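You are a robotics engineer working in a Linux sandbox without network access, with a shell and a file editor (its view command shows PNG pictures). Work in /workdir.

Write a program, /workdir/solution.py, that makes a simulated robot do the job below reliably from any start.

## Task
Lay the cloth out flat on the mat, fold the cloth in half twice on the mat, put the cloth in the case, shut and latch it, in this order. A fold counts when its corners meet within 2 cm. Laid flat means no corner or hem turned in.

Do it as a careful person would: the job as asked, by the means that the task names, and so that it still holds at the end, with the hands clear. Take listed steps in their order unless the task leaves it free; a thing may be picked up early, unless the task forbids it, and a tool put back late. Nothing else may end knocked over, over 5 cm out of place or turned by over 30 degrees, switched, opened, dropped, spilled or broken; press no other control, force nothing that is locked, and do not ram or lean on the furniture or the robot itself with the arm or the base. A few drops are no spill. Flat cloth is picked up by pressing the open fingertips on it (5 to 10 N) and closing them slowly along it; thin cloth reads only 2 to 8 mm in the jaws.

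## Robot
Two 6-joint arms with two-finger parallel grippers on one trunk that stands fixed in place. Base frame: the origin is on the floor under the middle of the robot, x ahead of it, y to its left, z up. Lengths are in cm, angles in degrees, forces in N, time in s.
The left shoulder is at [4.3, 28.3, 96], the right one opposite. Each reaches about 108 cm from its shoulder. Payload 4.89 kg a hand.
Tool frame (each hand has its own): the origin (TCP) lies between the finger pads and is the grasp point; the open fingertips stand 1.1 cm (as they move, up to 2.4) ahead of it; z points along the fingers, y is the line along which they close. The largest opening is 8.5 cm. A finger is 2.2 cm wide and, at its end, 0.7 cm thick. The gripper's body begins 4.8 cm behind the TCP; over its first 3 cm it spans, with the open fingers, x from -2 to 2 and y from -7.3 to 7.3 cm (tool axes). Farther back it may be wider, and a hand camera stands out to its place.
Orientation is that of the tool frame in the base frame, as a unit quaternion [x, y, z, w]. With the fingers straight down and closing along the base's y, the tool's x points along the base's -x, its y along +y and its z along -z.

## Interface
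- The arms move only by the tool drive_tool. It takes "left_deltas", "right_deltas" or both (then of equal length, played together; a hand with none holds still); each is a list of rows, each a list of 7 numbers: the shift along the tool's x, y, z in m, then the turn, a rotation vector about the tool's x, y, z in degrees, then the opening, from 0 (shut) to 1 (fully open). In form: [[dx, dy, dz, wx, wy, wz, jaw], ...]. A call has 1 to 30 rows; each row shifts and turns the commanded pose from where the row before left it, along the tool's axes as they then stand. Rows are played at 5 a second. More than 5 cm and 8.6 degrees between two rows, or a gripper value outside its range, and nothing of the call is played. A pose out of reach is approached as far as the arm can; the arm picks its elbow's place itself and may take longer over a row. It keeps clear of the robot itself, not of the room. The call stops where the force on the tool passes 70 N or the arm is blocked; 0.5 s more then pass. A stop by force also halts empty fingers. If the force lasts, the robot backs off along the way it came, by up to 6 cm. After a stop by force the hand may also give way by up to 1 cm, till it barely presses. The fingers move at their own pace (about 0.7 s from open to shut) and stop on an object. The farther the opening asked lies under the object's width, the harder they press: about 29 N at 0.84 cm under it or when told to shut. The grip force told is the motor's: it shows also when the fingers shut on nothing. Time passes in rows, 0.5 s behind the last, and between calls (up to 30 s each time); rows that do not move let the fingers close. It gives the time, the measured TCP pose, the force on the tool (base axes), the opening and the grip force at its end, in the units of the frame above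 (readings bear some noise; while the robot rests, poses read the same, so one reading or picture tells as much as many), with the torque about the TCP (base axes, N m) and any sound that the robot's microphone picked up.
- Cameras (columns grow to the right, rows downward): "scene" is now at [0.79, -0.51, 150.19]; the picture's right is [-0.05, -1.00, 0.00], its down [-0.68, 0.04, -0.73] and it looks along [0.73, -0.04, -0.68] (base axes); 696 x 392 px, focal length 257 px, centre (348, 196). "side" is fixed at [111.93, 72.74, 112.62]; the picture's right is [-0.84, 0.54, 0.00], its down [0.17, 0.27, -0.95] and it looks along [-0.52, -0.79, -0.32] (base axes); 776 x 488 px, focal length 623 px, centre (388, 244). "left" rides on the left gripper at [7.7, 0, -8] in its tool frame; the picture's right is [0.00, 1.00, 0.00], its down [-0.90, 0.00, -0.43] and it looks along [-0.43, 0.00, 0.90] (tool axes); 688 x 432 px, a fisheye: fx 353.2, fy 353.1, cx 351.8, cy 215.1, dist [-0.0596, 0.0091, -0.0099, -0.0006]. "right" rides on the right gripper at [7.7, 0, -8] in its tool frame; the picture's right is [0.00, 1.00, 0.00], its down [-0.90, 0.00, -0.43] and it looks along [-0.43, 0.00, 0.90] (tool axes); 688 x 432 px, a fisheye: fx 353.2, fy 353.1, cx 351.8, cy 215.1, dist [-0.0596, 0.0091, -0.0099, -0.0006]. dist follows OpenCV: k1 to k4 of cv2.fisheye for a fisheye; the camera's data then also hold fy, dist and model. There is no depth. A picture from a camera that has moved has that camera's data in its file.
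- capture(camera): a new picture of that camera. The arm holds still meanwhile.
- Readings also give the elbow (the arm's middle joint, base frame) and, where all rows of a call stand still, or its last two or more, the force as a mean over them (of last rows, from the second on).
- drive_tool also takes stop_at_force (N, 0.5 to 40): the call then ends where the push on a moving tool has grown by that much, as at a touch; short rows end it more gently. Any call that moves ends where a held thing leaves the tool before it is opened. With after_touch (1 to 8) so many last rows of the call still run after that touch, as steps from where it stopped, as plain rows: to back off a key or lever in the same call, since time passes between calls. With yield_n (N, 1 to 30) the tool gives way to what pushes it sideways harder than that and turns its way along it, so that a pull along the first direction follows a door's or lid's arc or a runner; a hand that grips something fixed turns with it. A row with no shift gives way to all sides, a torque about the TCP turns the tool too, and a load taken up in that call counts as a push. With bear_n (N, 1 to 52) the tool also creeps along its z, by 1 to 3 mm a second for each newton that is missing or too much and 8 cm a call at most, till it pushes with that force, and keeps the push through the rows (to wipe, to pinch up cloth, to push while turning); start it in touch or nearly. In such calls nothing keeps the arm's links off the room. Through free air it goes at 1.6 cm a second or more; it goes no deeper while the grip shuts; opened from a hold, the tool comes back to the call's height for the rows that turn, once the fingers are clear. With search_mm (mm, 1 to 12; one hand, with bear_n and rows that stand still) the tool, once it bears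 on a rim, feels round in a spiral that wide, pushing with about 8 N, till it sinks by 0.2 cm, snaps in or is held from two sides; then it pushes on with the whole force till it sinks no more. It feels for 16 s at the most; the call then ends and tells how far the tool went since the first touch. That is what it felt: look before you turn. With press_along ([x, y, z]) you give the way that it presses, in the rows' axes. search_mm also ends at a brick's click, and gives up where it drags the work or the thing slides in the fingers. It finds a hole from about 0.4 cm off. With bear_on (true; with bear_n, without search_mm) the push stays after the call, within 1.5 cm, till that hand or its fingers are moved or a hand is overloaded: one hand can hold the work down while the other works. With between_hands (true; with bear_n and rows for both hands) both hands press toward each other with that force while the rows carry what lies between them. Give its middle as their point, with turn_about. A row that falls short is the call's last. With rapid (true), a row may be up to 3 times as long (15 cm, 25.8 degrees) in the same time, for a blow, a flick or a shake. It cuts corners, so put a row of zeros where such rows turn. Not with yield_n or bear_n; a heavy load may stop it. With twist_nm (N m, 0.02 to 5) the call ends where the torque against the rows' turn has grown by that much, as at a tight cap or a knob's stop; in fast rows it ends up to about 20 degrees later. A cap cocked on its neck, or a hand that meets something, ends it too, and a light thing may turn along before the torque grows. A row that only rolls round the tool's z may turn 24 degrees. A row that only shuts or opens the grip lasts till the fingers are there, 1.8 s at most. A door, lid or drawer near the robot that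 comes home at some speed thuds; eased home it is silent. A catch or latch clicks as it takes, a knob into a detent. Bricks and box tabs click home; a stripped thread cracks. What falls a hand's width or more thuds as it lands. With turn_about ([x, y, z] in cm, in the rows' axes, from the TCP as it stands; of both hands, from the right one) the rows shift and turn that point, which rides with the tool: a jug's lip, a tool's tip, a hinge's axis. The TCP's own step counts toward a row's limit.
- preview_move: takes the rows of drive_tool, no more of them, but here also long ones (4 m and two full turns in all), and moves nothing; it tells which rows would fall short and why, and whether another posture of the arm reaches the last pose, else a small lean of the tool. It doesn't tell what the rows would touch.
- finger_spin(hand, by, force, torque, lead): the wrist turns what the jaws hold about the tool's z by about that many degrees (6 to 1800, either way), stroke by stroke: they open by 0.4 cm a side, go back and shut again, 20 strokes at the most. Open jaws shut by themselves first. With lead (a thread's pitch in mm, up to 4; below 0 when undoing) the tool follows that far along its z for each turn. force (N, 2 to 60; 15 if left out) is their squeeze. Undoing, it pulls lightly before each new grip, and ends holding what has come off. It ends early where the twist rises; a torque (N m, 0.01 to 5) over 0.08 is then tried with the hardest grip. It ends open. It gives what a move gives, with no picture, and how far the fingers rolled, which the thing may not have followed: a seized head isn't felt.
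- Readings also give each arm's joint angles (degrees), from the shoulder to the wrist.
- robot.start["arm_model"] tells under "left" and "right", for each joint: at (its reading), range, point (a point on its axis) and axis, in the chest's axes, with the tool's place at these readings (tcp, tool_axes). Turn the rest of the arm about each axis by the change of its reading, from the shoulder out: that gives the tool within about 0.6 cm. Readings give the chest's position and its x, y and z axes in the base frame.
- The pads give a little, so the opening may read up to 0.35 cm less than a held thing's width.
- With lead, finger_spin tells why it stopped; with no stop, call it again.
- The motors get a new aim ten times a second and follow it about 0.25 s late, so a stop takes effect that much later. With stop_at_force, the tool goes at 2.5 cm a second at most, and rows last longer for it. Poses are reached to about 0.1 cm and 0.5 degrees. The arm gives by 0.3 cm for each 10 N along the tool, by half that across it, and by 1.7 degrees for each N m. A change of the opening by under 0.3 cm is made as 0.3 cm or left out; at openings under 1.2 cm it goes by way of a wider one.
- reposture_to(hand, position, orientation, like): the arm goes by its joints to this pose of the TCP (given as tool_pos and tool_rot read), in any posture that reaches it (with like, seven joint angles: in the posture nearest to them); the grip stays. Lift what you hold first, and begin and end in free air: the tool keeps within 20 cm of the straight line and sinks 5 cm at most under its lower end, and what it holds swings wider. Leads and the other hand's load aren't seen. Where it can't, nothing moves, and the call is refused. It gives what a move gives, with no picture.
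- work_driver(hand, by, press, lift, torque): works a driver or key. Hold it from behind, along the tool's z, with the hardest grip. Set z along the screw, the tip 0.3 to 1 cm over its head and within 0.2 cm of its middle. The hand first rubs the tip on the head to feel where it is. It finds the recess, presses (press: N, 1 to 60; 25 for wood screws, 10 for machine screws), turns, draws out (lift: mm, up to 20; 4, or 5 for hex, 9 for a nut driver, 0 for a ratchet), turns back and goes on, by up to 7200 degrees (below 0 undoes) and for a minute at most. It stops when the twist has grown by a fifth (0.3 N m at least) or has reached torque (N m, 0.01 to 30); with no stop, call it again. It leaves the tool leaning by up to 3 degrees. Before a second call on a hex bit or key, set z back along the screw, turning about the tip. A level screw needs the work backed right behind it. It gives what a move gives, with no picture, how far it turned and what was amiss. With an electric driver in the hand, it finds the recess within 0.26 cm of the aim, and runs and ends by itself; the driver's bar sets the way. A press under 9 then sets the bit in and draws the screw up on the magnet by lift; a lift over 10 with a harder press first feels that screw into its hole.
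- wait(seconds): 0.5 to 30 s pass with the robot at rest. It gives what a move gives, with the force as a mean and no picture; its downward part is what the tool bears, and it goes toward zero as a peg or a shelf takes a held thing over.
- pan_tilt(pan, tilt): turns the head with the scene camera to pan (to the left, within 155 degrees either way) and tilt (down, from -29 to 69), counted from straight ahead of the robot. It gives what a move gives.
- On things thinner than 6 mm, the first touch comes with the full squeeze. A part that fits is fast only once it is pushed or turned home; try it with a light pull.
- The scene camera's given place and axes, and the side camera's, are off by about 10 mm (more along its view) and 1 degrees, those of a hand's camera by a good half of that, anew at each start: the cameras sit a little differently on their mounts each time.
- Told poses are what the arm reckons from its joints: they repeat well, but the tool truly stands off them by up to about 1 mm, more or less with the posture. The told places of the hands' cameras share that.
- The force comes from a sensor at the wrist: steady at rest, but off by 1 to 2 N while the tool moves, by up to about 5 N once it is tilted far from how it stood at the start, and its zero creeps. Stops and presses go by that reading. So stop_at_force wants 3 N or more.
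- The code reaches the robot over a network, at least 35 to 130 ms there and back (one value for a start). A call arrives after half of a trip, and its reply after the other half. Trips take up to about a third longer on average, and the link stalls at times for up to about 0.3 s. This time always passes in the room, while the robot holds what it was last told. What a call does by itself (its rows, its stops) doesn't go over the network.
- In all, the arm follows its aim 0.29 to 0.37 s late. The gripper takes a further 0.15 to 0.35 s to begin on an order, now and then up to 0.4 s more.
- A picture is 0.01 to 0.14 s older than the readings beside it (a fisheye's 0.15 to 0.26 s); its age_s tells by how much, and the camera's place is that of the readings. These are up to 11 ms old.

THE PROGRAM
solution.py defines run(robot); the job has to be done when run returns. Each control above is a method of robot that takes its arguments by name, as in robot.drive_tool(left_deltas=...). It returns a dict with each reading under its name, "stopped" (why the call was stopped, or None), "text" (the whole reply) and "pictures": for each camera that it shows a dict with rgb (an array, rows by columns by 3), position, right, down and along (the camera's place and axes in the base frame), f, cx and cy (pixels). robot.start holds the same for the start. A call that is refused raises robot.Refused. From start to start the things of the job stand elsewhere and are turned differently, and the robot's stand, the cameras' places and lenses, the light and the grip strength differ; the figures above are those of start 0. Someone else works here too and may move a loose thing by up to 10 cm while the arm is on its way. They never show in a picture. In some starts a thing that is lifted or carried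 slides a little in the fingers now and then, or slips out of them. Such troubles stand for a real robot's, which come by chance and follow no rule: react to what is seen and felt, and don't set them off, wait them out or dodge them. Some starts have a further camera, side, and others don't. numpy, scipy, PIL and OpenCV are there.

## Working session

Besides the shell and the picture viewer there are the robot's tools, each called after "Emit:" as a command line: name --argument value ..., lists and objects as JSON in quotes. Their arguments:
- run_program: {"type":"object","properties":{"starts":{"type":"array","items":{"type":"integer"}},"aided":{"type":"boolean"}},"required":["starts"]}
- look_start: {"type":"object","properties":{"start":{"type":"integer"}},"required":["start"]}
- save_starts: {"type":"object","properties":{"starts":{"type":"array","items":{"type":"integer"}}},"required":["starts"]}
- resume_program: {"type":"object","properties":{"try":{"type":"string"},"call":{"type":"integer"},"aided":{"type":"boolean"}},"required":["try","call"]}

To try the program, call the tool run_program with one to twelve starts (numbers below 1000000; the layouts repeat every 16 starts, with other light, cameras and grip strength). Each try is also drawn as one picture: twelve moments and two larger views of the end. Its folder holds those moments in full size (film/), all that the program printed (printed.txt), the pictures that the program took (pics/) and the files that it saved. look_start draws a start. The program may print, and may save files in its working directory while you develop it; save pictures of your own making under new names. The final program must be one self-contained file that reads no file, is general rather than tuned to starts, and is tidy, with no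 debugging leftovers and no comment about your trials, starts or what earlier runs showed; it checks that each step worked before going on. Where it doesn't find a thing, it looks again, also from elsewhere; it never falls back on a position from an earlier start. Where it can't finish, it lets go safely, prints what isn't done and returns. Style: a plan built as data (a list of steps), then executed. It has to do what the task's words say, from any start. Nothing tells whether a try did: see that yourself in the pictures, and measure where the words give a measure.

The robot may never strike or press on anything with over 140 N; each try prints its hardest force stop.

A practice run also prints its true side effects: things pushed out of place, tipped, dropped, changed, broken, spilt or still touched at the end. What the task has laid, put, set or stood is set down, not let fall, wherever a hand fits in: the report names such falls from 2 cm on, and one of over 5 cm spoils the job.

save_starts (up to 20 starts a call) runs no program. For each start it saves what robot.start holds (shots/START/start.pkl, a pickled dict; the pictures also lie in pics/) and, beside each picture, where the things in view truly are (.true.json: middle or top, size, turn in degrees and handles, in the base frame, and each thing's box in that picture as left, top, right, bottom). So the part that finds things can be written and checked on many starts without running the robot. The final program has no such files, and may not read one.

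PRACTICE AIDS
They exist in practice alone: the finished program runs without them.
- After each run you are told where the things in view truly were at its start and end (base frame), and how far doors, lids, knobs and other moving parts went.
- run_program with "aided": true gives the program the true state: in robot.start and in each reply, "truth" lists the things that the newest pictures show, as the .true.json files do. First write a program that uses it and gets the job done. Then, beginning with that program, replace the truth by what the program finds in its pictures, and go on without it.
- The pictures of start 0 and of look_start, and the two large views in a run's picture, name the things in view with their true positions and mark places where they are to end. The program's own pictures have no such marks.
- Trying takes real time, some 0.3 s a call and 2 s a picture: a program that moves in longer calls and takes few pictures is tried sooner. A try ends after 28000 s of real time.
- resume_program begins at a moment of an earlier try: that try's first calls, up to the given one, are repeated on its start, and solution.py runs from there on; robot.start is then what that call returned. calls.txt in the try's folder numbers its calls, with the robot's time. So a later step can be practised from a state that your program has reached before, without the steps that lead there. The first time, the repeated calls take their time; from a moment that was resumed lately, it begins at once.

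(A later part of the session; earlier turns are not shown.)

```bash
cd /workdir/dev; cat p3_vision.py p4_survey.py
```

```text
# ---------------------------------------------------------------- pictures

UNSEEN, OTHER_THING, TABLE, MAT, YELLOW, TEAL = range(6)


def chroma(rgb):
    """Red and blue against green as log ratios, and the brightness."""
    light = cv2.GaussianBlur(np.asarray(rgb, np.float32), (0, 0), 0.8) + 6
    ratios = np.log(light[..., ::2] / light[..., 1:2])
    return ratios, light.max(axis=2)


def colour_cast(view):
    """How a camera tints the brown table top."""
    ratios, brightness = chroma(view.picture["rgb"])
    top = Grid((92, 0), (56, 100), 1.0)
    samples = view.from_above(top, TABLE_GUESS, ratios)[view.from_above(top, TABLE_GUESS, brightness) > 35]
    samples = samples[(samples[:, 1] > -0.6) & (samples[:, 0] - samples[:, 1] > 0.1) & (samples[:, 0] > -0.1)]
    if len(samples) < 300:
        return None
    centre = np.median(samples, axis=0)
    for _ in range(3):
        gaps = np.linalg.norm(samples - centre, axis=1)
        centre = np.median(samples[gaps <= np.median(gaps)], axis=0)
    return centre - (0.19, -0.23)


def classify(rgb, cast):
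    ratios, brightness = chroma(rgb)
    red, blue = np.moveaxis(ratios - cast, 2, 0)
    kinds = np.full(red.shape, OTHER_THING, np.uint8)
    lit = brightness > 28
    kinds[lit & (red - blue > 0.18) & (red > 0.06)] = TABLE
    kinds[lit & (blue - red > 0.12) & (blue > 0.06)] = MAT
    kinds[lit & (red < -0.42) & (blue < 0.14)] = TEAL
    kinds[lit & (blue < -0.45) & (red > -0.15) & (red < 0.1 - 0.45 * blue)] = YELLOW
    if (kinds == TABLE).any():    # at a grazing angle the cloth looks pale, yet brighter than the table
        pale = (red + blue < -0.16) & (blue < -0.28) & (red > -0.05) & (kinds != YELLOW)
        kinds[thick(pale & (brightness > 1.2 * np.median(brightness[kinds == TABLE])), 1)] = YELLOW
    kinds[(kinds == TABLE) & ~thick(kinds == TABLE, 3)] = OTHER_THING    # streaks of sheen on the cloth
    return kinds


def grown(mask, cells):
    disc = cv2.getStructuringElement(cv2.MORPH_ELLIPSE, (2 * cells + 1,) * 2)
    return cv2.dilate(mask.astype(np.uint8), disc) > 0


def thick(mask, cells):
    """The mask without its thin streaks."""
    return grown(~grown(~mask, cells), cells)


def largest_patch(mask):
    count, labels, stats, _ = cv2.connectedComponentsWithStats(mask.astype(np.uint8))
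    if count < 2:
        return np.zeros(mask.shape, bool)
    return labels == 1 + np.argmax(stats[1:, cv2.CC_STAT_AREA])


def outline(mask):
    """The outer boundary of the largest patch, as (row, column) pairs."""
    contours, _ = cv2.findContours(mask.astype(np.uint8), cv2.RETR_EXTERNAL, cv2.CHAIN_APPROX_NONE)
    if not contours:
        return np.zeros((0, 2), int)
    return max(contours, key=cv2.contourArea)[:, 0, ::-1]


class Grid:
    """A window of square cells on the table; rows run along x and columns along y."""

    def __init__(self, centre, size, cell):
        self.cell = cell
        self.origin = np.asarray(centre[:2]) - np.asarray(size) / 2
        shape = np.round(np.broadcast_to(size, 2) / cell).astype(int)
        self.points = self.place(np.moveaxis(np.indices(shape), 0, 2))

    def place(self, cells):
        return self.origin + np.asarray(cells) * self.cell

    def at_level(self, z):
        return np.dstack([self.points, np.full(self.points.shape[:2], z)])


class DrapedGrid(Grid):
    """A grid that droops over the table's near edge as the cloth does."""

    RADIUS = 1.6

    def __init__(self, job, centre, size, cell):
        super().__init__(centre, size, cell)
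        over = np.maximum(job.brink - job.mat.local(self.points)[..., 0], 0)
        bend = np.minimum(over / self.RADIUS, np.pi / 2)
        back, down = over - self.RADIUS * np.sin(bend), over + self.RADIUS * (1 - np.cos(bend) - bend)
        self.droop = np.dstack([back[..., None] * heading(job.mat.yaw), -down])

    def at_level(self, z):
        return super().at_level(z) + self.droop


class View:
    """A picture, with the kind of thing in each pixel and the camera's corrected place."""

    def __init__(self, camera, picture, tool_axes=None):
        self.camera, self.picture, self.tool_axes = camera, picture, tool_axes
        self.kinds = None
        self.focal = np.array([picture["f"], picture.get("fy", picture["f"])])
        self.middle = np.array([picture["cx"], picture["cy"]])
        self.fisheye = np.array(picture["dist"]) if picture.get("model") == "fisheye" else None
        self.mount(np.zeros(6))

    def mount(self, error):
        """Correct for a hand camera's shift and turn on its mount."""
        self.position = np.array(self.picture["position"], float)
        self.axes = np.column_stack([self.picture[name] for name in ("right", "down", "along")])
        if self.tool_axes is not None:
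            self.position += self.tool_axes @ error[:3]
            self.axes = self.axes @ Rotation.from_rotvec(error[3:], degrees=True).as_matrix()

    def pixels(self, points):
        local = (points - self.position) @ self.axes
        radius = np.maximum(np.linalg.norm(local[..., :2], axis=-1), 1e-9)
        angle = np.minimum(np.arctan2(radius, local[..., 2]), 1.25)
        if self.fisheye is None:
            reach = np.tan(angle)
        else:
            reach = angle * np.polyval([*self.fisheye[::-1], 1], angle ** 2)
        return self.middle + self.focal * local[..., :2] * (reach / radius)[..., None]

    def rays(self, pixels):
        flat = (np.asarray(pixels, float) - self.middle) / self.focal
        if self.fisheye is not None:
            flat = cv2.fisheye.undistortPoints(flat[None], np.eye(3), self.fisheye)[0]
        return np.column_stack([flat, np.ones(len(flat))]) @ self.axes.T

    def shadow(self, rays, z):
        """Where rays from the camera meet the level z."""
        return self.position[:2] + rays[:, :2] * ((z - self.position[2]) / rays[:, 2])[:, None]

    def from_above(self, grid, z, layer=None):
        """What the camera sees in each cell of a grid at level z."""
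        where = self.pixels(grid.at_level(z)).astype(np.float32)
        return cv2.remap(self.kinds if layer is None else layer, where, None, cv2.INTER_NEAREST)


class Eyes:
    """The cameras, with what has been learnt of their tint and their mounts."""

    def __init__(self, robot, hands):
        self.robot, self.hands = robot, hands
        self.cast = {}
        self.error = {camera: np.zeros(6) for camera in (*HANDS, "scene")}

    def look(self, *cameras):
        self.hands.wait()
        views = []
        for camera in cameras:
            picture = self.robot.capture(camera=camera)["pictures"][camera]
            view = View(camera, picture, self.hands.frame(camera)[1] if camera in HANDS else None)
            view.mount(self.error[camera])
            if self.cast.get(camera) is None:
                self.cast[camera] = colour_cast(view)
            view.kinds = classify(picture["rgb"], 0 if self.cast[camera] is None else self.cast[camera])
            DBG.view(view)  #DBG
            views.append(view)
        return views


# ---------------------------------------------------------------- the mat

MAT_THICKNESS = 0.2


@dataclass
class Mat:
    centre: np.ndarray
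    yaw: float
    size: np.ndarray
    z: float

    def local(self, points):
        ahead = heading(self.yaw)
        return (points - self.centre) @ np.column_stack([ahead, across(ahead)])

    def place(self, x, y):
        ahead = heading(self.yaw)
        return self.centre + x * ahead + y * across(ahead)

    def overhang(self, points):
        return (np.abs(self.local(points)) - self.size / 2).max(axis=-1)


def spot_mat(view):
    """The mat's rough place in the head camera's picture, or None."""
    grid = Grid((88, 0), (70, 160), 0.5)
    blue = view.from_above(grid, TABLE_GUESS) == MAT
    blue = largest_patch(cv2.morphologyEx(blue.astype(np.uint8), cv2.MORPH_OPEN, np.ones((5, 5))))
    if blue.sum() * grid.cell ** 2 < 350:
        return None
    centre, size, yaw = cv2.minAreaRect(grid.points[blue].astype(np.float32))
    return Mat(np.array(centre), wrap(yaw, 90), np.full(2, max(size)), TABLE_GUESS)


def mat_edge_pixels(view, mat):
    """Pixels on the boundary between the mat and the bare table."""
    ratios, _ = chroma(view.picture["rgb"])
    blueness = ratios[..., 1] - ratios[..., 0]
    is_mat, is_table = view.kinds == MAT, view.kinds == TABLE
    if not is_mat.any() or not is_table.any():
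        return np.zeros((0, 2))
    level = (np.median(blueness[is_mat]) + np.median(blueness[is_table])) / 2
    bluer = blueness > level
    solid = [~grown(~mask, 2) for mask in (is_mat, is_table, view.kinds == OTHER_THING)]
    edge = bluer & grown(~bluer, 1) & grown(solid[0], 5) & grown(solid[1], 6)
    edge &= ~grown(solid[2] | (view.kinds >= YELLOW), 6)
    pixels = np.argwhere(edge)[::3, ::-1].astype(float)
    if len(pixels):
        pixels = pixels[np.abs(mat.overhang(view.shadow(view.rays(pixels), mat.z))) < 6]
    return pixels


def calibrate(views, mat):
    """Fit the mat and both hand cameras' mount errors to the mat's edges in many views."""
    edges = [(view, mat_edge_pixels(view, mat)) for view in views]
    edges = [(view, pixels) for view, pixels in edges if len(pixels) > 30]
    if any(sum(view.camera == hand for view, _ in edges) < 3 for hand in HANDS):
        raise Trouble("the mat's edges do not show in enough pictures")

    def unpack(values):
        return Mat(values[:2], values[2], values[3:5], mat.z), dict(zip(HANDS, values[5:].reshape(2, 6)))

    def misfit(values):
        fitted, errors = unpack(values)
        gaps = [0.3 * values[5:]]
        for view, pixels in edges:
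            view.mount(errors[view.camera])
            gaps.append(fitted.overhang(view.shadow(view.rays(pixels), mat.z)))
        return np.concatenate(gaps)

    values = np.concatenate([mat.centre, [mat.yaw], mat.size, np.zeros(12)])
    for scale in (1.0, 0.15):
        fit = least_squares(misfit, values, loss="cauchy", f_scale=scale, max_nfev=25)
        values = fit.x
    DBG.log("calib", np.round(values, 2), "med", np.round(np.median(np.abs(fit.fun)), 3), [len(p) for _, p in edges])  #DBG
    if np.median(np.abs(fit.fun)) > 0.2:
        raise Trouble("the pictures of the mat do not agree")
    return unpack(values)


def find_brink(views, mat):
    """Where the table ends toward the robot, as an x in the mat's axes."""
    xs = -mat.size[0] / 2 - np.arange(1, 20, 0.1)
    lines = np.array([[np.append(mat.place(x, y), mat.z - MAT_THICKNESS) for x in xs] for y in range(-25, 26)])
    ends = []
    for view in views:
        for kinds in cv2.remap(view.kinds, view.pixels(lines).astype(np.float32), None, cv2.INTER_NEAREST):
            end = np.argmax(kinds != TABLE)
            if end > 0 and (kinds[end:end + 20] == OTHER_THING).all():
                ends.append(xs[end])
    agreeing = np.abs(np.subtract.outer(ends, ends)) < 0.4
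    DBG.log("brink", np.percentile(ends or [0], [10, 30, 50, 70, 90]), len(ends), agreeing.sum(axis=1).max(initial=0))  #DBG
    if agreeing.sum(axis=1).max(initial=0) < 25:
        raise Trouble("the table's edge does not show")
    return float(np.median(np.array(ends)[agreeing[agreeing.sum(axis=1).argmax()]]))


# ---------------------------------------------------------------- the case

CASE_HALF = 9.3                # half the outer width of the square box
CASE_HEIGHT = 5.8
HINGE_BACK = 9.5               # hinge axis behind the box's middle
LID_LENGTH = 18.9
LID_OPEN = 112.0
LATCH_FRONT = 9.9              # latch pivot ahead of the box's middle
LATCH_HEIGHT = 3.8
LATCH_LENGTH = 2.5


@dataclass
class Case:
    centre: np.ndarray
    yaw: float                 # the way that its latch faces
    z: float
    lid: float = LID_OPEN

    def place(self, front, left=0.0, up=0.0):
        ahead = heading(self.yaw)
        return np.append(self.centre + front * ahead + left * across(ahead), self.z + up)

    def on_lid(self, out, left=0.0, above=0.0, angle=None):
        """A point so far out from the hinge and so far off the lid's outer face."""
        c, s = heading(self.lid if angle is None else angle)
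        return self.place(out * c - above * s - HINGE_BACK, left, CASE_HEIGHT + out * s + above * c)

    def box_corners(self):
        return np.array([self.place(a * CASE_HALF, b * CASE_HALF, up)
                         for a in (-1, 1) for b in (-1, 1) for up in (0, CASE_HEIGHT)])

    def lid_corners(self, ceiling):
        """The corners of as much of the lid as lies under a given level."""
        length = min(LID_LENGTH, (ceiling - self.z - CASE_HEIGHT) / max(heading(self.lid)[1], 0.01))
        return np.array([self.on_lid(out, side * CASE_HALF, above)
                         for out in (0, length) for side in (-1, 1) for above in (0, 0.25)])

    def lid_surface(self):
        """Points all over the lid, to keep the arm clear of."""
        return np.array([self.on_lid(out, left) for out in np.linspace(0, LID_LENGTH + 1, 9)
                         for left in np.linspace(-CASE_HALF, CASE_HALF, 9)])


def case_outline(view):
    """Rays to the case's outline, but for the stretches where something hides it."""
    teal = largest_patch(cv2.morphologyEx((view.kinds == TEAL).astype(np.uint8), cv2.MORPH_CLOSE, np.ones((7, 7))))
    cells = outline(teal)[::3]
    dark = np.asarray(view.picture["rgb"]).max(axis=2) < 62
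    hidden = (view.kinds == YELLOW) | ~grown(~(dark & (view.kinds == OTHER_THING)), 2)
    hidden[[0, -1]] = hidden[:, [0, -1]] = True
    cells = cells[~grown(hidden, 7)[tuple(cells.T)]]
    rays = view.rays(cells[:, ::-1]) if len(cells) > 20 else np.zeros((0, 3))
    return rays[rays[:, 2] < -0.3 * np.linalg.norm(rays, axis=1)]


def case_misfit(case, outlines):
    """How far each point of the seen outlines lies from the outline that this case would have."""
    gaps = []
    for view, rays in outlines:
        parts = case.box_corners(), case.lid_corners(view.position[2] - 1)
        points = view.shadow(rays, case.z)
        gap = np.min([outside_hull(points, view.shadow(part - view.position, case.z)) for part in parts], axis=0)
        gaps.append(gap * rays[:, 2] / np.linalg.norm(rays, axis=1))
    return np.concatenate(gaps)


def fit_case(views, guesses, free_lid=False):
    """The case whose outline suits the views best, and the share of outline that it explains."""
    outlines = [(view, case_outline(view)) for view in views]
    outlines = [(view, rays) for view, rays in outlines if len(rays) > 20]
    if not outlines:
        return guesses[0], 0.0

    def refine(guess, scale):
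        def unpack(values):
            return replace(guess, centre=values[:2], yaw=values[2], lid=values[3] if free_lid else guess.lid)

        start = [*guess.centre, guess.yaw] + [guess.lid] * free_lid
        fit = least_squares(lambda values: case_misfit(unpack(values), outlines), start, loss="cauchy",
                            f_scale=scale, max_nfev=15, x_scale=[1, 1, 4, 4][:len(start)])
        return unpack(fit.x), float(np.mean(np.abs(fit.fun) < 0.5))

    return max((refine(refine(guess, 2.0)[0], 0.3) for guess in guesses), key=lambda result: result[1])


def spot_case(view, z):
    """The rough middle of the case in the head camera's picture, or None."""
    grid = Grid((88, 0), (70, 180), 0.5)
    teal = largest_patch(view.from_above(grid, z + CASE_HEIGHT / 2) == TEAL)
    if teal.sum() * grid.cell ** 2 < 80:
        return None
    points = grid.points[teal]
    span = np.linalg.norm(points - view.position[:2], axis=1)
    return points[span < span.min() + 22].mean(axis=0)


# ---------------------------------------------------------------- the job

class Job:
    """The robot and what it knows of the table."""

    def __init__(self, robot):
        self.robot = robot
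        self.hands = Hands(robot)
        self.eyes = Eyes(robot, self.hands)
        self.mat = None
        self.brink = None      # the table's near edge, as an x in the mat's axes
        self.case = None
        self.home = None       # where the case belongs
        self.side = 27.0       # the cloth's side, measured anew once it lies flat
        self.shape = None      # the cloth as last seen, as long as it has not been touched
        self.setbacks = 0
        self.retries = 0       # setbacks since a step last succeeded

    @property
    def safe_z(self):
        """A height at which the fingertips pass over the open lid."""
        return (self.mat.z if self.mat else TABLE_GUESS) + 29

    def raised(self, hand_pose):
        """The upright pose at the safe height over a lower one."""
        return hand_pose if hand_pose[2] >= self.safe_z else pose(hand_pose, self.safe_z, hand_pose[3])

    def rise(self, *hands):
        z = self.safe_z
        low = {hand: self.raised(self.hands.pose(hand)) for hand in hands if self.hands.pose(hand)[2] < z - 0.5}
        if low:
            self.hands.go(low)

    def travel(self, goals, openings=None):
        """Bring hands to their goals by way of the safe height."""
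        routes = {hand: [self.raised(self.hands.pose(hand)), self.raised(goal), goal] for hand, goal in goals.items()}
        self.hands.go(routes, openings=openings)

    def rest_pose(self, hand):
        return pose((50, 47 * SIDE[hand]), self.safe_z + 6)

    def rest(self, *hands):
        away = [hand for hand in hands if distance(self.hands.pose(hand), self.rest_pose(hand)) > 2]
        if away:
            self.travel({hand: self.rest_pose(hand) for hand in away})

    def view_pose(self, point, height, yaw=0.0, lean=0.0):
        """A pose from which a point on the table shows in the part of the picture free of fingers."""
        back = (height + 10) * np.tan(np.radians(13 + lean)) - 7.7
        return pose(point - back * heading(yaw), self.mat.z + height, yaw, lean * heading(yaw))


def head_views(job):
    """Pictures of the head camera, each in another direction."""
    for pan, tilt in ((0, 42), (-20, 45), (20, 45), (0, 55)):
        job.robot.pan_tilt(pan=pan, tilt=tilt)
        yield job.eyes.look("scene")[0]


def survey_mat(job):
    """Find the mat, feel its height and calibrate the hand cameras on it."""
    hands = job.hands
    job.rest(*HANDS)
    hands.set_opening(dict.fromkeys(HANDS, 0))
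    hands.wait(1)
    hands.empty = {hand: hands.width(hand) for hand in HANDS}
    hands.set_opening(dict.fromkeys(HANDS, FULL_OPENING))
    job.mat = next(filter(None, map(spot_mat, head_views(job))), None)
    if job.mat is None:
        raise Trouble("the mat is nowhere to be seen")
    views = []
    for hand in HANDS:
        for height, yaw, lean in ((40, 0, 0), (33, -75, 12), (30, 45, -5), (29, -25, 25)):
            job.travel({hand: job.view_pose(job.mat.centre, height, yaw * SIDE[hand], lean)})
            views += job.eyes.look(hand)
        job.rest(hand)

    grid = Grid(job.mat.centre, 24, 0.5)
    bare = views[0].from_above(grid, job.mat.z) == MAT
    room = np.minimum(cv2.distanceTransform(bare.astype(np.uint8), cv2.DIST_L2, 3) * grid.cell, 6)
    room -= 0.1 * np.linalg.norm(grid.points - job.mat.place(-10, 8), axis=2)
    spot = grid.place(np.unravel_index(np.argmax(room), room.shape))
    job.travel({"left": pose(spot, job.mat.z + 3)}, {"left": 1.5})
    if not hands.touch({"left": shifted(hands.pose("left"), z=-7)}):
        raise Trouble("the mat was not felt")
    job.mat.z = hands.pose("left")[2]
    job.travel({"left": job.rest_pose("left")}, {"left": FULL_OPENING})
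    job.mat, errors = calibrate(views, job.mat)
    job.eyes.error.update(errors)


def survey_brink(job):
    """Find the table's near edge, over which a hem can be taken by its faces."""
    near = job.mat.place(-job.mat.size[0] / 2, 0)
    job.travel({hand: job.view_pose(near + (0, 13 * SIDE[hand]), 30) for hand in HANDS},
               dict.fromkeys(HANDS, FULL_OPENING))
    job.brink = find_brink(job.eyes.look(*HANDS), job.mat)


def find_case(job, free_lid=False):
    """Look at the case from two sides with the right hand's camera; search anew if it has gone."""
    def look_near(point):
        views = []
        for sideways, yaw in ((9, -25), (-7, 20)):
            job.travel({"right": job.view_pose(point + (0, sideways), 44, yaw, 4)},
                       None if "right" in job.hands.busy() else {"right": FULL_OPENING})
            views += job.eyes.look("right")
        return views

    def places():
        if job.case:
            yield job.case.centre
        job.rest(*(hand for hand in HANDS if hand not in job.hands.busy()))
        for view in head_views(job):
            yield spot_case(view, job.mat.z)

    for point in places():
        if point is None:
            continue
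        views = look_near(point)
        case, share = fit_case(views, [job.case], free_lid) if job.case else (None, 0)
        if share < 0.7:
            lids = (LID_OPEN, 50, 0) if free_lid else (LID_OPEN,)
            guesses = [Case(point, yaw, job.mat.z - 0.1, lid) for yaw in range(0, 360, 45) for lid in lids]
            case, share = fit_case(views, guesses, free_lid)
        DBG.log("case", case, round(share, 2), "TRUE", DBG.truth.get("case"), DBG.truth.get("case lid", {}).get("now"))  #DBG
        if share > 0.6:
            job.case = case
            return views
    raise Trouble("the case is nowhere to be seen")
```

```bash
cd /workdir/dev; cat p5_shape.py p6_grips.py
```

```text
# ---------------------------------------------------------------- the cloth as it is seen

BLUNT = 0.9                    # a corner that falls so far short of its sides' crossing is turned in


class Shape:
    """The cloth's silhouette at one level, as all given views agree on it."""

    def __init__(self, job, views, grid, z=None):
        self.grid, self.views = grid, views
        z = z or job.mat.z + 0.2
        kinds = np.array([view.from_above(grid, z) for view in views])
        for view, layer in zip(views, kinds):
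            latch = job.case.place(LATCH_FRONT + 1.2, 0, LATCH_HEIGHT + 0.6)
            near = np.linalg.norm(grid.points - view.shadow(latch[None] - view.position, z), axis=2) < 3.8
            layer[near & (layer == YELLOW)] = UNSEEN
        kinds[(kinds == TABLE) & (job.mat.overhang(grid.points) < -1)] = OTHER_THING
        bare = ((kinds == TABLE) | (kinds == MAT)).any(axis=0)
        yellow = (kinds == YELLOW).any(axis=0) & ~bare
        streak = int(np.ceil(0.4 / grid.cell))
        self.mask = largest_patch(~thick(~yellow, streak) & ~bare)
        self.hidden = thick(~bare & ~self.mask, streak)
        self.contour = grid.place(outline(self.mask))
        self.points = grid.points[self.mask]
        self.area = len(self.points) * grid.cell ** 2

    @property
    def middle(self):
        return self.points.mean(axis=0)

    def inward(self, point, radius=4.0):
        """From a point of the outline into the cloth."""
        return unit(self.points[np.linalg.norm(self.points - point, axis=1) < radius].mean(axis=0) - point)

    def angles(self, radius):
        """The angle that the cloth fills round each point of the outline."""
        cells = int(round(radius / self.grid.cell))
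        disc = cv2.getStructuringElement(cv2.MORPH_ELLIPSE, (2 * cells + 1,) * 2).astype(np.float32)
        filled = cv2.filter2D((self.hidden | self.mask).astype(np.float32), -1, disc / disc.sum())
        return 360 * filled[tuple(outline(self.mask).T)]

    def tips(self):
        """The outline's jutting points, the sharpest first."""
        if not self.area:
            return []
        score = self.angles(1.5) + self.angles(4.5)
        tips = []
        for index in np.argsort(score):
            if score[index] < 300 and all(distance(self.contour[index], tip) > 4 for tip in tips):
                tips.append(self.contour[index])
        return tips

    def tip_near(self, point, within):
        """The jutting point that is nearest to a given one, or None."""
        tips = [tip for tip in self.tips() if distance(tip, point) < within]
        return min(tips, key=lambda tip: distance(tip, point), default=None)

    def edge_near(self, point, inward, within=4.0):
        """Where a finger that passes the point on its way inward meets the cloth."""
        offsets = self.points - point
        depths = offsets[np.abs(offsets @ across(inward)) < 1.1] @ inward
        depths = depths[np.abs(depths) < within]
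        if not len(depths) or depths.min() < 0.2 - within:
            raise Trouble("the cloth is no longer where it was")
        return point + depths.min() * inward

    def box(self):
        """The corners of the smallest rectangle round the cloth: near left, far left, far right, near right."""
        centre, size, yaw = cv2.minAreaRect(self.contour.astype(np.float32))
        ahead = heading(wrap(yaw, 90))
        axes = np.array([ahead, across(ahead)])
        half = np.abs((self.contour - centre) @ axes.T).max(axis=0)
        return centre + np.array([(-1, 1), (1, 1), (1, -1), (-1, -1)]) * half @ axes

    def quad(self):
        """The points of the outline that reach farthest into the corners of its box."""
        box = self.box()
        diagonals = [unit(box[i] - box[i - 1]) + unit(box[i] - box[i - 3]) for i in range(4)]
        return np.array([self.contour[np.argmax(self.contour @ way)] for way in diagonals])

    def corners(self):
        """Where straight lines along the four sides cross, in the order of the box."""
        box = self.box()
        lines = []
        for start, end in zip(box, np.roll(box, -1, axis=0)):
            along, length = unit(end - start), distance(start, end)
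            way, out = (self.contour - start) @ along, (self.contour - start) @ across(along)
            own = (np.abs(way / length - 0.5) < 0.38) & (out > -4)
            slope, offset = np.polyfit(way[own], out[own], 1) if own.sum() > 5 else (0, 0)
            normal = across(along) - slope * along
            lines.append([*normal, normal @ start + offset])
        pairs = np.stack([lines, np.roll(lines, 1, axis=0)], axis=1)
        return np.linalg.solve(pairs[..., :2], pairs[..., 2:])[..., 0]

    def gaps(self, points):
        """How far each of the points is from the outline."""
        return np.array([np.linalg.norm(self.contour - point, axis=1).min() for point in points])


def side_lengths(corners):
    """The lengths of the left, far, right and near sides."""
    return np.linalg.norm(corners - np.roll(corners, -1, axis=0), axis=1)


def look_at_cloth(job, point, hands=HANDS):
    """The cloth's shape, seen from two sides by the hands that are free."""
    views = []
    spots = {hand: [point + (-2, 13 * SIDE[hand])] for hand in hands}
    if len(hands) == 1:
        spots[hands[0]].append(point + (-4, 1 * SIDE[hands[0]]))
    for turn in range(3 - len(hands)):
        job.travel({hand: job.hands.arm[hand].drawn_in(job.view_pose(spots[hand][turn], 36)) for hand in hands},
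                   dict.fromkeys(hands, FULL_OPENING))
        views += job.eyes.look(*hands)
    shape = Shape(job, views, Grid(point, (60, 76), 0.15))
    if shape.area < 50:
        raise Trouble("the cloth is not where it was")
    DBG.cloth("look"); DBG.log("area", round(shape.area))  #DBG
    DBG.top("look", Grid(shape.middle, 40, 0.12), job.mat.z, views, shape.tips(), [])  #DBG
    return shape


def current_shape(job):
    """The cloth's shape as last seen or, if that is out of date, found anew from the head camera on."""
    shape, job.shape = job.shape, None
    if shape:
        return shape
    job.rest(*HANDS)
    for view in head_views(job):
        rough = Shape(job, [view], Grid(job.mat.place(8, 0), (76, 130), 0.5))
        if rough.area > 40:
            return look_at_cloth(job, rough.middle, HANDS if abs(rough.middle[1]) < 25 else
                                 ["left" if rough.middle[1] > 0 else "right"])
    raise Trouble("the cloth is nowhere to be seen")


def lies_flat(job, shape, leniency):
    """Whether the silhouette is a whole square on the mat, with no corner or hem turned in."""
    corners = shape.corners()
    sides = side_lengths(corners)
    diagonals = np.linalg.norm(corners[:2] - corners[2:], axis=1)
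    DBG.log("flat?", sides, diagonals, "gaps", shape.gaps(corners), "hem", np.abs(outside_hull(shape.contour, corners)).max().round(2), "over", job.mat.overhang(shape.contour).max().round(1))  #DBG
    return (sides.min() > 0.8 * job.side and np.ptp(sides) < 1.0 * leniency and np.ptp(diagonals) < 2.0
            and shape.gaps(corners).max() < BLUNT * min(leniency, 1.3)
            and np.abs(outside_hull(shape.contour, corners)).max() < 0.7 * leniency
            and job.mat.overhang(shape.contour).max() < 0)


def highest_corner(job, shape, indices):
    """How far the given corners curl up at the most: seen from low over the cloth, they then jut out."""
    corners = shape.corners()
    hands = sorted({HANDS[index // 2] for index in indices})
    spots = {hand: corners[0 if hand == "left" else 3] + (job.side / 2, -0.6 * SIDE[hand]) for hand in hands}
    job.travel({hand: pose(spot, job.mat.z + 4.5, 90 * SIDE[hand]) for hand, spot in spots.items()},
               dict.fromkeys(hands, 0))
    lows, rises = dict(zip(hands, job.eyes.look(*hands))), []
    for index in indices:
        corner, low = corners[index], lows[HANDS[index // 2]]
        way = unit(corner - shape.middle)
        close = Shape(job, [low], Grid(corner, 14, 0.1))
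        DBG.top("rise", close.grid, job.mat.z + 0.2, [low], [corner])  #DBG
        slopes = [(corner - view.position[:2]) @ way / (view.position[2] - job.mat.z) for view in (low, *shape.views)]
        jut = (close.contour @ way).max(initial=-np.inf) - (shape.contour @ way).max()
        rises.append(jut / (slopes[0] - min(slopes[1:])))
    DBG.log("RISES" if len(rises) > 1 else "STACKRISE", np.round(rises, 2), "at", corners.ravel()); DBG.cloth("rises")  #DBG
    if not np.isfinite(rises).all():
        raise Trouble("the cloth is no longer where it was")
    return max(rises)


def corners_meet(job, shape, index):
    """Whether the folded cloth's four corners lie together, at the given corner of its silhouette.

    Layers that have shifted lengthen the sides that meet there, and blunt that corner.
    """
    corners = shape.corners()
    excess, gaps = side_lengths(corners) - job.side / 2, shape.gaps(corners)
    DBG.log("folded?", excess, "gaps", gaps, "out", outside_hull(shape.contour, corners).max().round(2), "area", round(shape.area / job.side ** 2, 3))  #DBG
    square = np.abs(excess).max() < 2.5 and gaps.max() < 1.3 and outside_hull(shape.contour, corners).max() < 1.3
    longer = excess[[index - 1, index]]
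    DBG.log("SPREAD", round(0.5 + longer.mean() + 1.3 * gaps[index], 2), DBG.gaps())  #DBG
    return square and longer.max() < 1.3 and longer.mean() + 1.3 * gaps[index] < 1.7
# ---------------------------------------------------------------- taking hold of the cloth

PINCH_WIDTH = 4.3              # the jaws' opening at the start of a pinch
FIRM_HOLD = 0.14               # the least that the jaws read on a pinch that will hold
HEM_INSET = 2.2                # from a corner to the middle of the finger that takes its hem
OVERHANG = 2.55                # how far a hem is drawn over the table's edge
BRINK_GAP = 0.5                # how far the fingertips stay off that edge


class Grip:
    """A pinch of the lying cloth: the fingertips press on it and meet at a point, closing along a way."""

    def __init__(self, job, hand, point, way, width=PINCH_WIDTH, facing=None):
        self.point, self.width, self.z = point, width, job.mat.z
        arm = job.hands.arm[hand]
        facing = -60 * SIDE[hand] if facing is None else facing
        options = []
        for yaw in wrap(bearing(way) + np.array([90, -90])):
            leant = arm.within_reach(pose(point, self.z - tip_retreat(width), yaw), heading(yaw))
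            if np.linalg.norm(leant[4:]) < 35 and arm.can_roll(leant):
                options.append((abs(yaw - facing), yaw, leant[4:]))
        _, self.yaw, self.lean = min(options, key=lambda option: option[0], default=(None, None, None))

    def stance(self, opening):
        """The hand's pose while the jaws are so far open."""
        return pose(self.point, self.z - tip_retreat(opening), self.yaw, self.lean)


def look_closely(job, grips, size=20):
    """Bring the hands over their grips; give the silhouette that each one sees there."""
    above = {hand: shifted(grip.stance(grip.width), z=10) for hand, grip in grips.items()}
    openings = dict.fromkeys(grips, 7.0)
    if all(distance(job.hands.pose(hand)[:2], above[hand][:2]) < 6 for hand in grips):
        job.hands.go(above, openings=openings)
    else:
        job.travel(above, openings)
    views = dict(zip(grips, job.eyes.look(*grips)))
    return {hand: Shape(job, [views[hand]], Grid(grips[hand].point, size, 0.1)) for hand in grips}


def close_grips(job, grips):
    """Press the fingertips down and close them slowly; tell whether all hands hold the cloth."""
    hands = job.hands
    first = {hand: grip.stance(grip.width) for hand, grip in grips.items()}
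    hands.go({hand: [shifted(step, z=3.5), shifted(step, z=0.7)] for hand, step in first.items()},
             openings={hand: grip.width for hand, grip in grips.items()})
    press = {"bear_n": 10, "bear_on": True}
    hands.play({hand: [hands.pose(hand)] * 8 for hand in grips}, **press)
    DBG.log("  landed", [(np.round(hands.pose(k)[2] - first[k][2], 2), hands.reading[k + "_ft_torque"]) for k in grips])  #DBG
    shares = np.maximum(np.linspace(0.9, -0.3, 13), 0)
    tracks = {}
    for hand, grip in grips.items():
        sunk = hands.pose(hand)[2] - first[hand][2]
        sway = 0.06 * heading(grip.yaw)    # a row that stood still would wait for the jaws
        tracks[hand] = [shifted(grip.stance(share * grip.width), *(row % 2 * sway), z=sunk)
                        for row, share in enumerate(shares)]
    hands.play(tracks, {hand: shares * grip.width for hand, grip in grips.items()}, **press)
    hands.trace({hand: [shifted(hands.pose(hand), z=1.5)] for hand in grips}, 6)
    DBG.log("GRIP", [(k, 0, g.width, np.round(g.point, 1), hands.width(k), hands.holds(k)) for k, g in grips.items()])  #DBG
    return all(hands.thickness(hand) > 0.1 for hand in grips)


def put_back(job, grips):
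    """Undo grips: open the fingers the way they closed, and lift them off."""
    shares = np.linspace(0, 1, 7)
    for hand, grip in grips.items():
        job.hands.go({hand: shifted(grip.stance(0), z=0.4)}, 8)
        job.hands.play({hand: [shifted(grip.stance(share * grip.width), z=0.3) for share in shares]},
                       {hand: shares * grip.width}, bear_n=8)
        job.hands.go({hand: shifted(job.hands.pose(hand), z=5)})


def pinch_at(job, hand, tip, inward, turn=0):
    """A pinch at a tip, across it or (turned by 45 degrees) along one of its sides; None if out of reach."""
    point = tip + 3.3 * heading(bearing(inward) - 0.42 * turn)
    grips = (Grip(job, hand, point, heading(bearing(inward) + 90 + turn + twist))
             for twist in (0, 25, -25, 50, -50))
    return next((grip for grip in grips if grip.yaw is not None), None)


def take_tip(job, hand, shape, tip, thickest=0.3):
    """Pinch up a jutting tip; try another way after a miss, a slight hold or one that is too thick."""
    hands = job.hands
    inward = shape.inward(tip)
    for turn, limit in zip((45, 0, -45, 45), (thickest, thickest, np.inf, np.inf)):
        grip = pinch_at(job, hand, tip, inward, turn)
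        if grip:
            close = look_closely(job, {hand: grip})[hand]
            DBG.top("close", close.grid, job.mat.z, close.views, [tip] + close.tips(), [])  #DBG
            seen = close.tip_near(tip, 3.0)
            tip = close.edge_near(tip, inward) if seen is None else seen
            grip = pinch_at(job, hand, tip, inward, turn)
        if not grip:
            continue
        DBG.log("TURN", turn)  #DBG
        close_grips(job, {hand: grip})
        if FIRM_HOLD < hands.thickness(hand) < limit:
            return
        put_back(job, {hand: grip})
    raise Trouble("the fingers did not get hold of the cloth")


def slide_cloth(job, starts, goals):
    """Press both hands' shut fingers on the cloth, slide it over the table and lift them off."""
    hands, mat = job.hands, job.mat

    def stances(points, height):
        line = points["left"] - points["right"]
        return {hand: hem_pose(job, hand, point, height, 0, np.linalg.norm(line) + 4, -across(unit(line)))
                for hand, point in points.items()}

    job.travel(stances(starts, 4), dict.fromkeys(HANDS, 0))
    hands.go(stances(starts, 0.4), 10)
    hands.play({hand: [hands.pose(hand)] * 9 for hand in HANDS}, bear_n=7, bear_on=True)
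    hands.trace({hand: [at_height(step, hands.pose(hand)[2])] for hand, step in stances(goals, 0).items()},
                6, bear_n=7, bear_on=True)
    hands.go({hand: shifted(hands.pose(hand), z=5) for hand in HANDS})


def hem_pose(job, hand, point, height, lean, span, inward=None, opening=0.0):
    """One of two hands on a hem; the closer they are, the more they slant apart."""
    inward = heading(job.mat.yaw) if inward is None else inward
    return edge_pose(np.append(point, job.mat.z + height), inward, -SIDE[hand] * across(inward), lean,
                     np.interp(span, (9, 21), (16, 0)), opening)


def at_brink(job, places, *stations):
    """Routes of the hands before the table's edge, each at its y, through stations (gap, height, opening)."""
    span = np.ptp(list(places.values())) or np.inf
    return {hand: [hem_pose(job, hand, job.mat.place(job.brink - gap, y), height, 65, span, opening=opening)
                   for gap, height, opening in stations] for hand, y in places.items()}


def view_overhang(job, places, insets):
    """Look at a hem that droops over the table's edge; give the y and the overhang so far in from each end."""
    mat, ahead = job.mat, heading(job.mat.yaw)
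    job.hands.go({hand: [at_height(job.hands.pose(hand), mat.z + 6), *route]
                  for hand, route in at_brink(job, places, (7, 2, 5)).items()}, 14, dict.fromkeys(places, 5.0))
    seen, overhangs = {}, {}
    for hand, view in zip(places, job.eyes.look(*places)):
        point, outward, inset = mat.place(job.brink, places[hand]), SIDE[hand] * across(ahead), insets[hand]
        close = Shape(job, [view], DrapedGrid(job, point, (16, 12 + 2 * inset), 0.1), mat.z - 0.1)
        DBG.top("brink", close.grid, mat.z - 0.1, [view], [point])  #DBG
        hem = close.edge_near(point + ahead, ahead, 7.0)
        end = close.edge_near(hem + 1.3 * ahead + inset * outward, -outward)
        x, seen[hand] = mat.local(close.edge_near(end - inset * outward - 1.3 * ahead, ahead))
        overhangs[hand] = job.brink - x
    DBG.cloth("at brink"); DBG.log("places", *[np.round(list(d.values()), 2) for d in (places, seen, overhangs)], "brink", mat.place(job.brink, 0))  #DBG
    return seen, overhangs


def grip_overhang(job, places, least=0.1, height=0.1, depth=4.0):
    """Brush the drooping hem up with the lower fingers and take it by its faces; tell whether that worked."""
    hands = job.hands
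    wide = dict.fromkeys(places, 6.8)
    hands.go(at_brink(job, places, (4, -depth, 6.8), (0.35, -depth, 6.8)), 12, wide)
    hands.go(at_brink(job, places, (0.35, -2.4, 6.8), (1.1, -0.8, 6.8), (BRINK_GAP, height - 0.3, 6.8)), 4)
    DBG.photo(job, list(places)[-1]); DBG.cloth("brushed")  #DBG
    openings = 6.8 * np.maximum(np.linspace(1, -0.25, 9), 0)
    hands.play(at_brink(job, places, *[(BRINK_GAP, height, opening) for opening in openings[:-1]]),
               dict.fromkeys(places, openings[1:]))
    DBG.log("FACE", [round(hands.thickness(h), 2) for h in places], [hands.pose(h)[:3] for h in places]); DBG.cloth("face")  #DBG
    if all(least < hands.thickness(hand) < 0.55 for hand in places):
        hands.go(at_brink(job, places, (0, 2.5, 0)), 8)
        return True
    hands.go(at_brink(job, places, (BRINK_GAP, -0.6, 6.8), (2, -2.5, 6.8), (6, -2.5, 6.8)), 6, wide)
    return False


def take_hem(job, shape, ends, inset=HEM_INSET):
    """Slide the cloth till a hem droops over the table's edge, and take it by its faces, which leaves no crease."""
    mat, along = job.mat, unit(ends[0] - ends[1])
    inward = -across(along)
    starts = {hand: shape.edge_near(end - SIDE[hand] * inset * along, inward) + (OVERHANG + 1.1) * inward
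              for hand, end in zip(HANDS, ends)}
    line = middle_line(job) + np.clip(mat.local(np.mean(ends, axis=0))[1] - middle_line(job), -4, 4)
    places = {hand: line + SIDE[hand] * (distance(*starts.values()) + 0.3) / 2 for hand in HANDS}
    slide_cloth(job, starts, {hand: mat.place(job.brink + 0.9, y) for hand, y in places.items()})
    for attempt in range(5):
        places, overhangs = view_overhang(job, places, dict.fromkeys(HANDS, inset))
        lacks = {hand: 0.75 * (OVERHANG - overhang) for hand, overhang in overhangs.items()}
        if all(-0.36 - 0.5 * attempt < lack < 0.36 + 0.1 * attempt for lack in lacks.values()):
            if grip_overhang(job, places, depth=max(4.0, max(overhangs.values()) + 1.3)):
                return
            inset += 0.6
        else:
            slide_cloth(job, *({hand: mat.place(job.brink + 1.2 + max(way * lacks[hand], 0), y)
                                for hand, y in places.items()} for way in (1, -1)))
    raise Trouble("the fingers did not get hold of the hem")


def carry(job, routes, speed=15.0):
    """Move the cloth, and make sure that it is still held."""
    job.hands.go(routes, speed)
    if not all(map(job.hands.holds, routes)):
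        raise Trouble("the cloth slipped out of the fingers")


def let_go(job, *hands):
    job.hands.set_opening(dict.fromkeys(hands, 3.0))
    job.hands.go({hand: shifted(job.hands.pose(hand), z=7) for hand in hands}, 10)


def slip_off(job, way, *hands):
    """Open the leaning hands a little and draw them off the laid edge, along a way."""
    job.hands.set_opening(dict.fromkeys(hands, 1.6))
    now = {hand: job.hands.pose(hand) for hand in hands}
    job.hands.go({hand: [shifted(step, *(4 * way), z=0.5), shifted(step, *(5 * way), z=5)]
                  for hand, step in now.items()}, 7)


def iron(job, edges, length):
    """Pin the cloth behind each edge with one fingertip, and stroke the edge flat with the other."""
    hands = job.hands
    starts = {}
    for hand, (edge, inward) in edges.items():
        yaw = wrap(bearing(inward) + 90 + 30 * SIDE[hand], 180) - 30 * SIDE[hand]
        starts[hand] = hands.arm[hand].within_reach(pose(edge + length * inward, job.mat.z, yaw), heading(yaw))
    job.travel({hand: shifted(start, z=4) for hand, start in starts.items()}, dict.fromkeys(edges, 0))
    hands.go({hand: shifted(start, z=0.7) for hand, start in starts.items()}, 10)
    hands.play({hand: [hands.pose(hand)] * 6 for hand in edges}, bear_n=7)
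    openings = np.minimum(np.arange(1, 9) / 7, 1) * (length - 0.3)
    hands.play({hand: [shifted(hands.pose(hand), *(-opening / 2 * inward), z=-tip_retreat(opening))
                       for opening in openings] for hand, (_, inward) in edges.items()},
               dict.fromkeys(edges, openings), bear_n=7)
    hands.go({hand: shifted(hands.pose(hand), z=5) for hand in edges})


def abreast(job, stations, span):
    """Routes for both hands side by side, through stations (x, y, height, lean) over the mat."""
    return {hand: [job.hands.arm[hand].within_reach(
        hem_pose(job, hand, job.mat.place(x, y + SIDE[hand] * span / 2), height, lean, span), heading(job.mat.yaw))
        for x, y, height, lean in stations] for hand in HANDS}


def hang_abreast(job, station, span):
    """Lift the cloth by both hands and swing them side by side to a station."""
    now = {hand: job.hands.pose(hand) for hand in HANDS}
    goal = {hand: route[0] for hand, route in abreast(job, [station], span).items()}
    line = (now["left"] - now["right"])[:2]
    routes = {hand: [] for hand in HANDS}
    for share in np.linspace(0, 1, 6)[1:]:
        steps = {hand: now[hand] + share * (goal[hand] - now[hand]) for hand in HANDS}
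        middle = (steps["left"] + steps["right"])[:2] / 2
        half = heading(bearing(line) + share * wrap(job.mat.yaw + 90 - bearing(line))) / 2
        half *= (1 - share) * np.linalg.norm(line) + share * span
        for hand, step in steps.items():
            z = now[hand][2] + min(2 * share, 1) * (goal[hand][2] - now[hand][2])
            routes[hand].append(pose(middle + SIDE[hand] * half, z, step[3], step[4:]))
    carry(job, routes, 14)


def pull_taut(job, longest):
    """Move the hands apart till the cloth between them is taut; give their span."""
    hands = job.hands
    pull = np.append(across(heading(job.mat.yaw)), np.zeros(4)) * (longest - hand_span(job)) / 2
    hands.touch({hand: hands.pose(hand) + SIDE[hand] * pull for hand in HANDS}, 3.0, 1.3)
    DBG.log("STRETCHED", round(hand_span(job), 1), hands.width("left"), hands.width("right")); DBG.photo(job)  #DBG
    return hand_span(job) - 0.4


def combing(job, drop):
    """Stations (x, height) that lower a hanging hem before the table's edge and draw it over, which combs it out."""
    return [(job.brink + x, height) for x, height in
            ((-5.5, drop + 1.5), (-5, drop - 5.5), (0.45 * drop, 0.45 * drop), (0.92 * drop, 0.22 * drop))]


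def middle_line(job):
    """The y in the mat's axes about which both hands reach well."""
    return float(np.clip(-job.mat.centre[1], -4, 12))


def hand_span(job):
    return distance(job.hands.pose("left")[:2], job.hands.pose("right")[:2])
```

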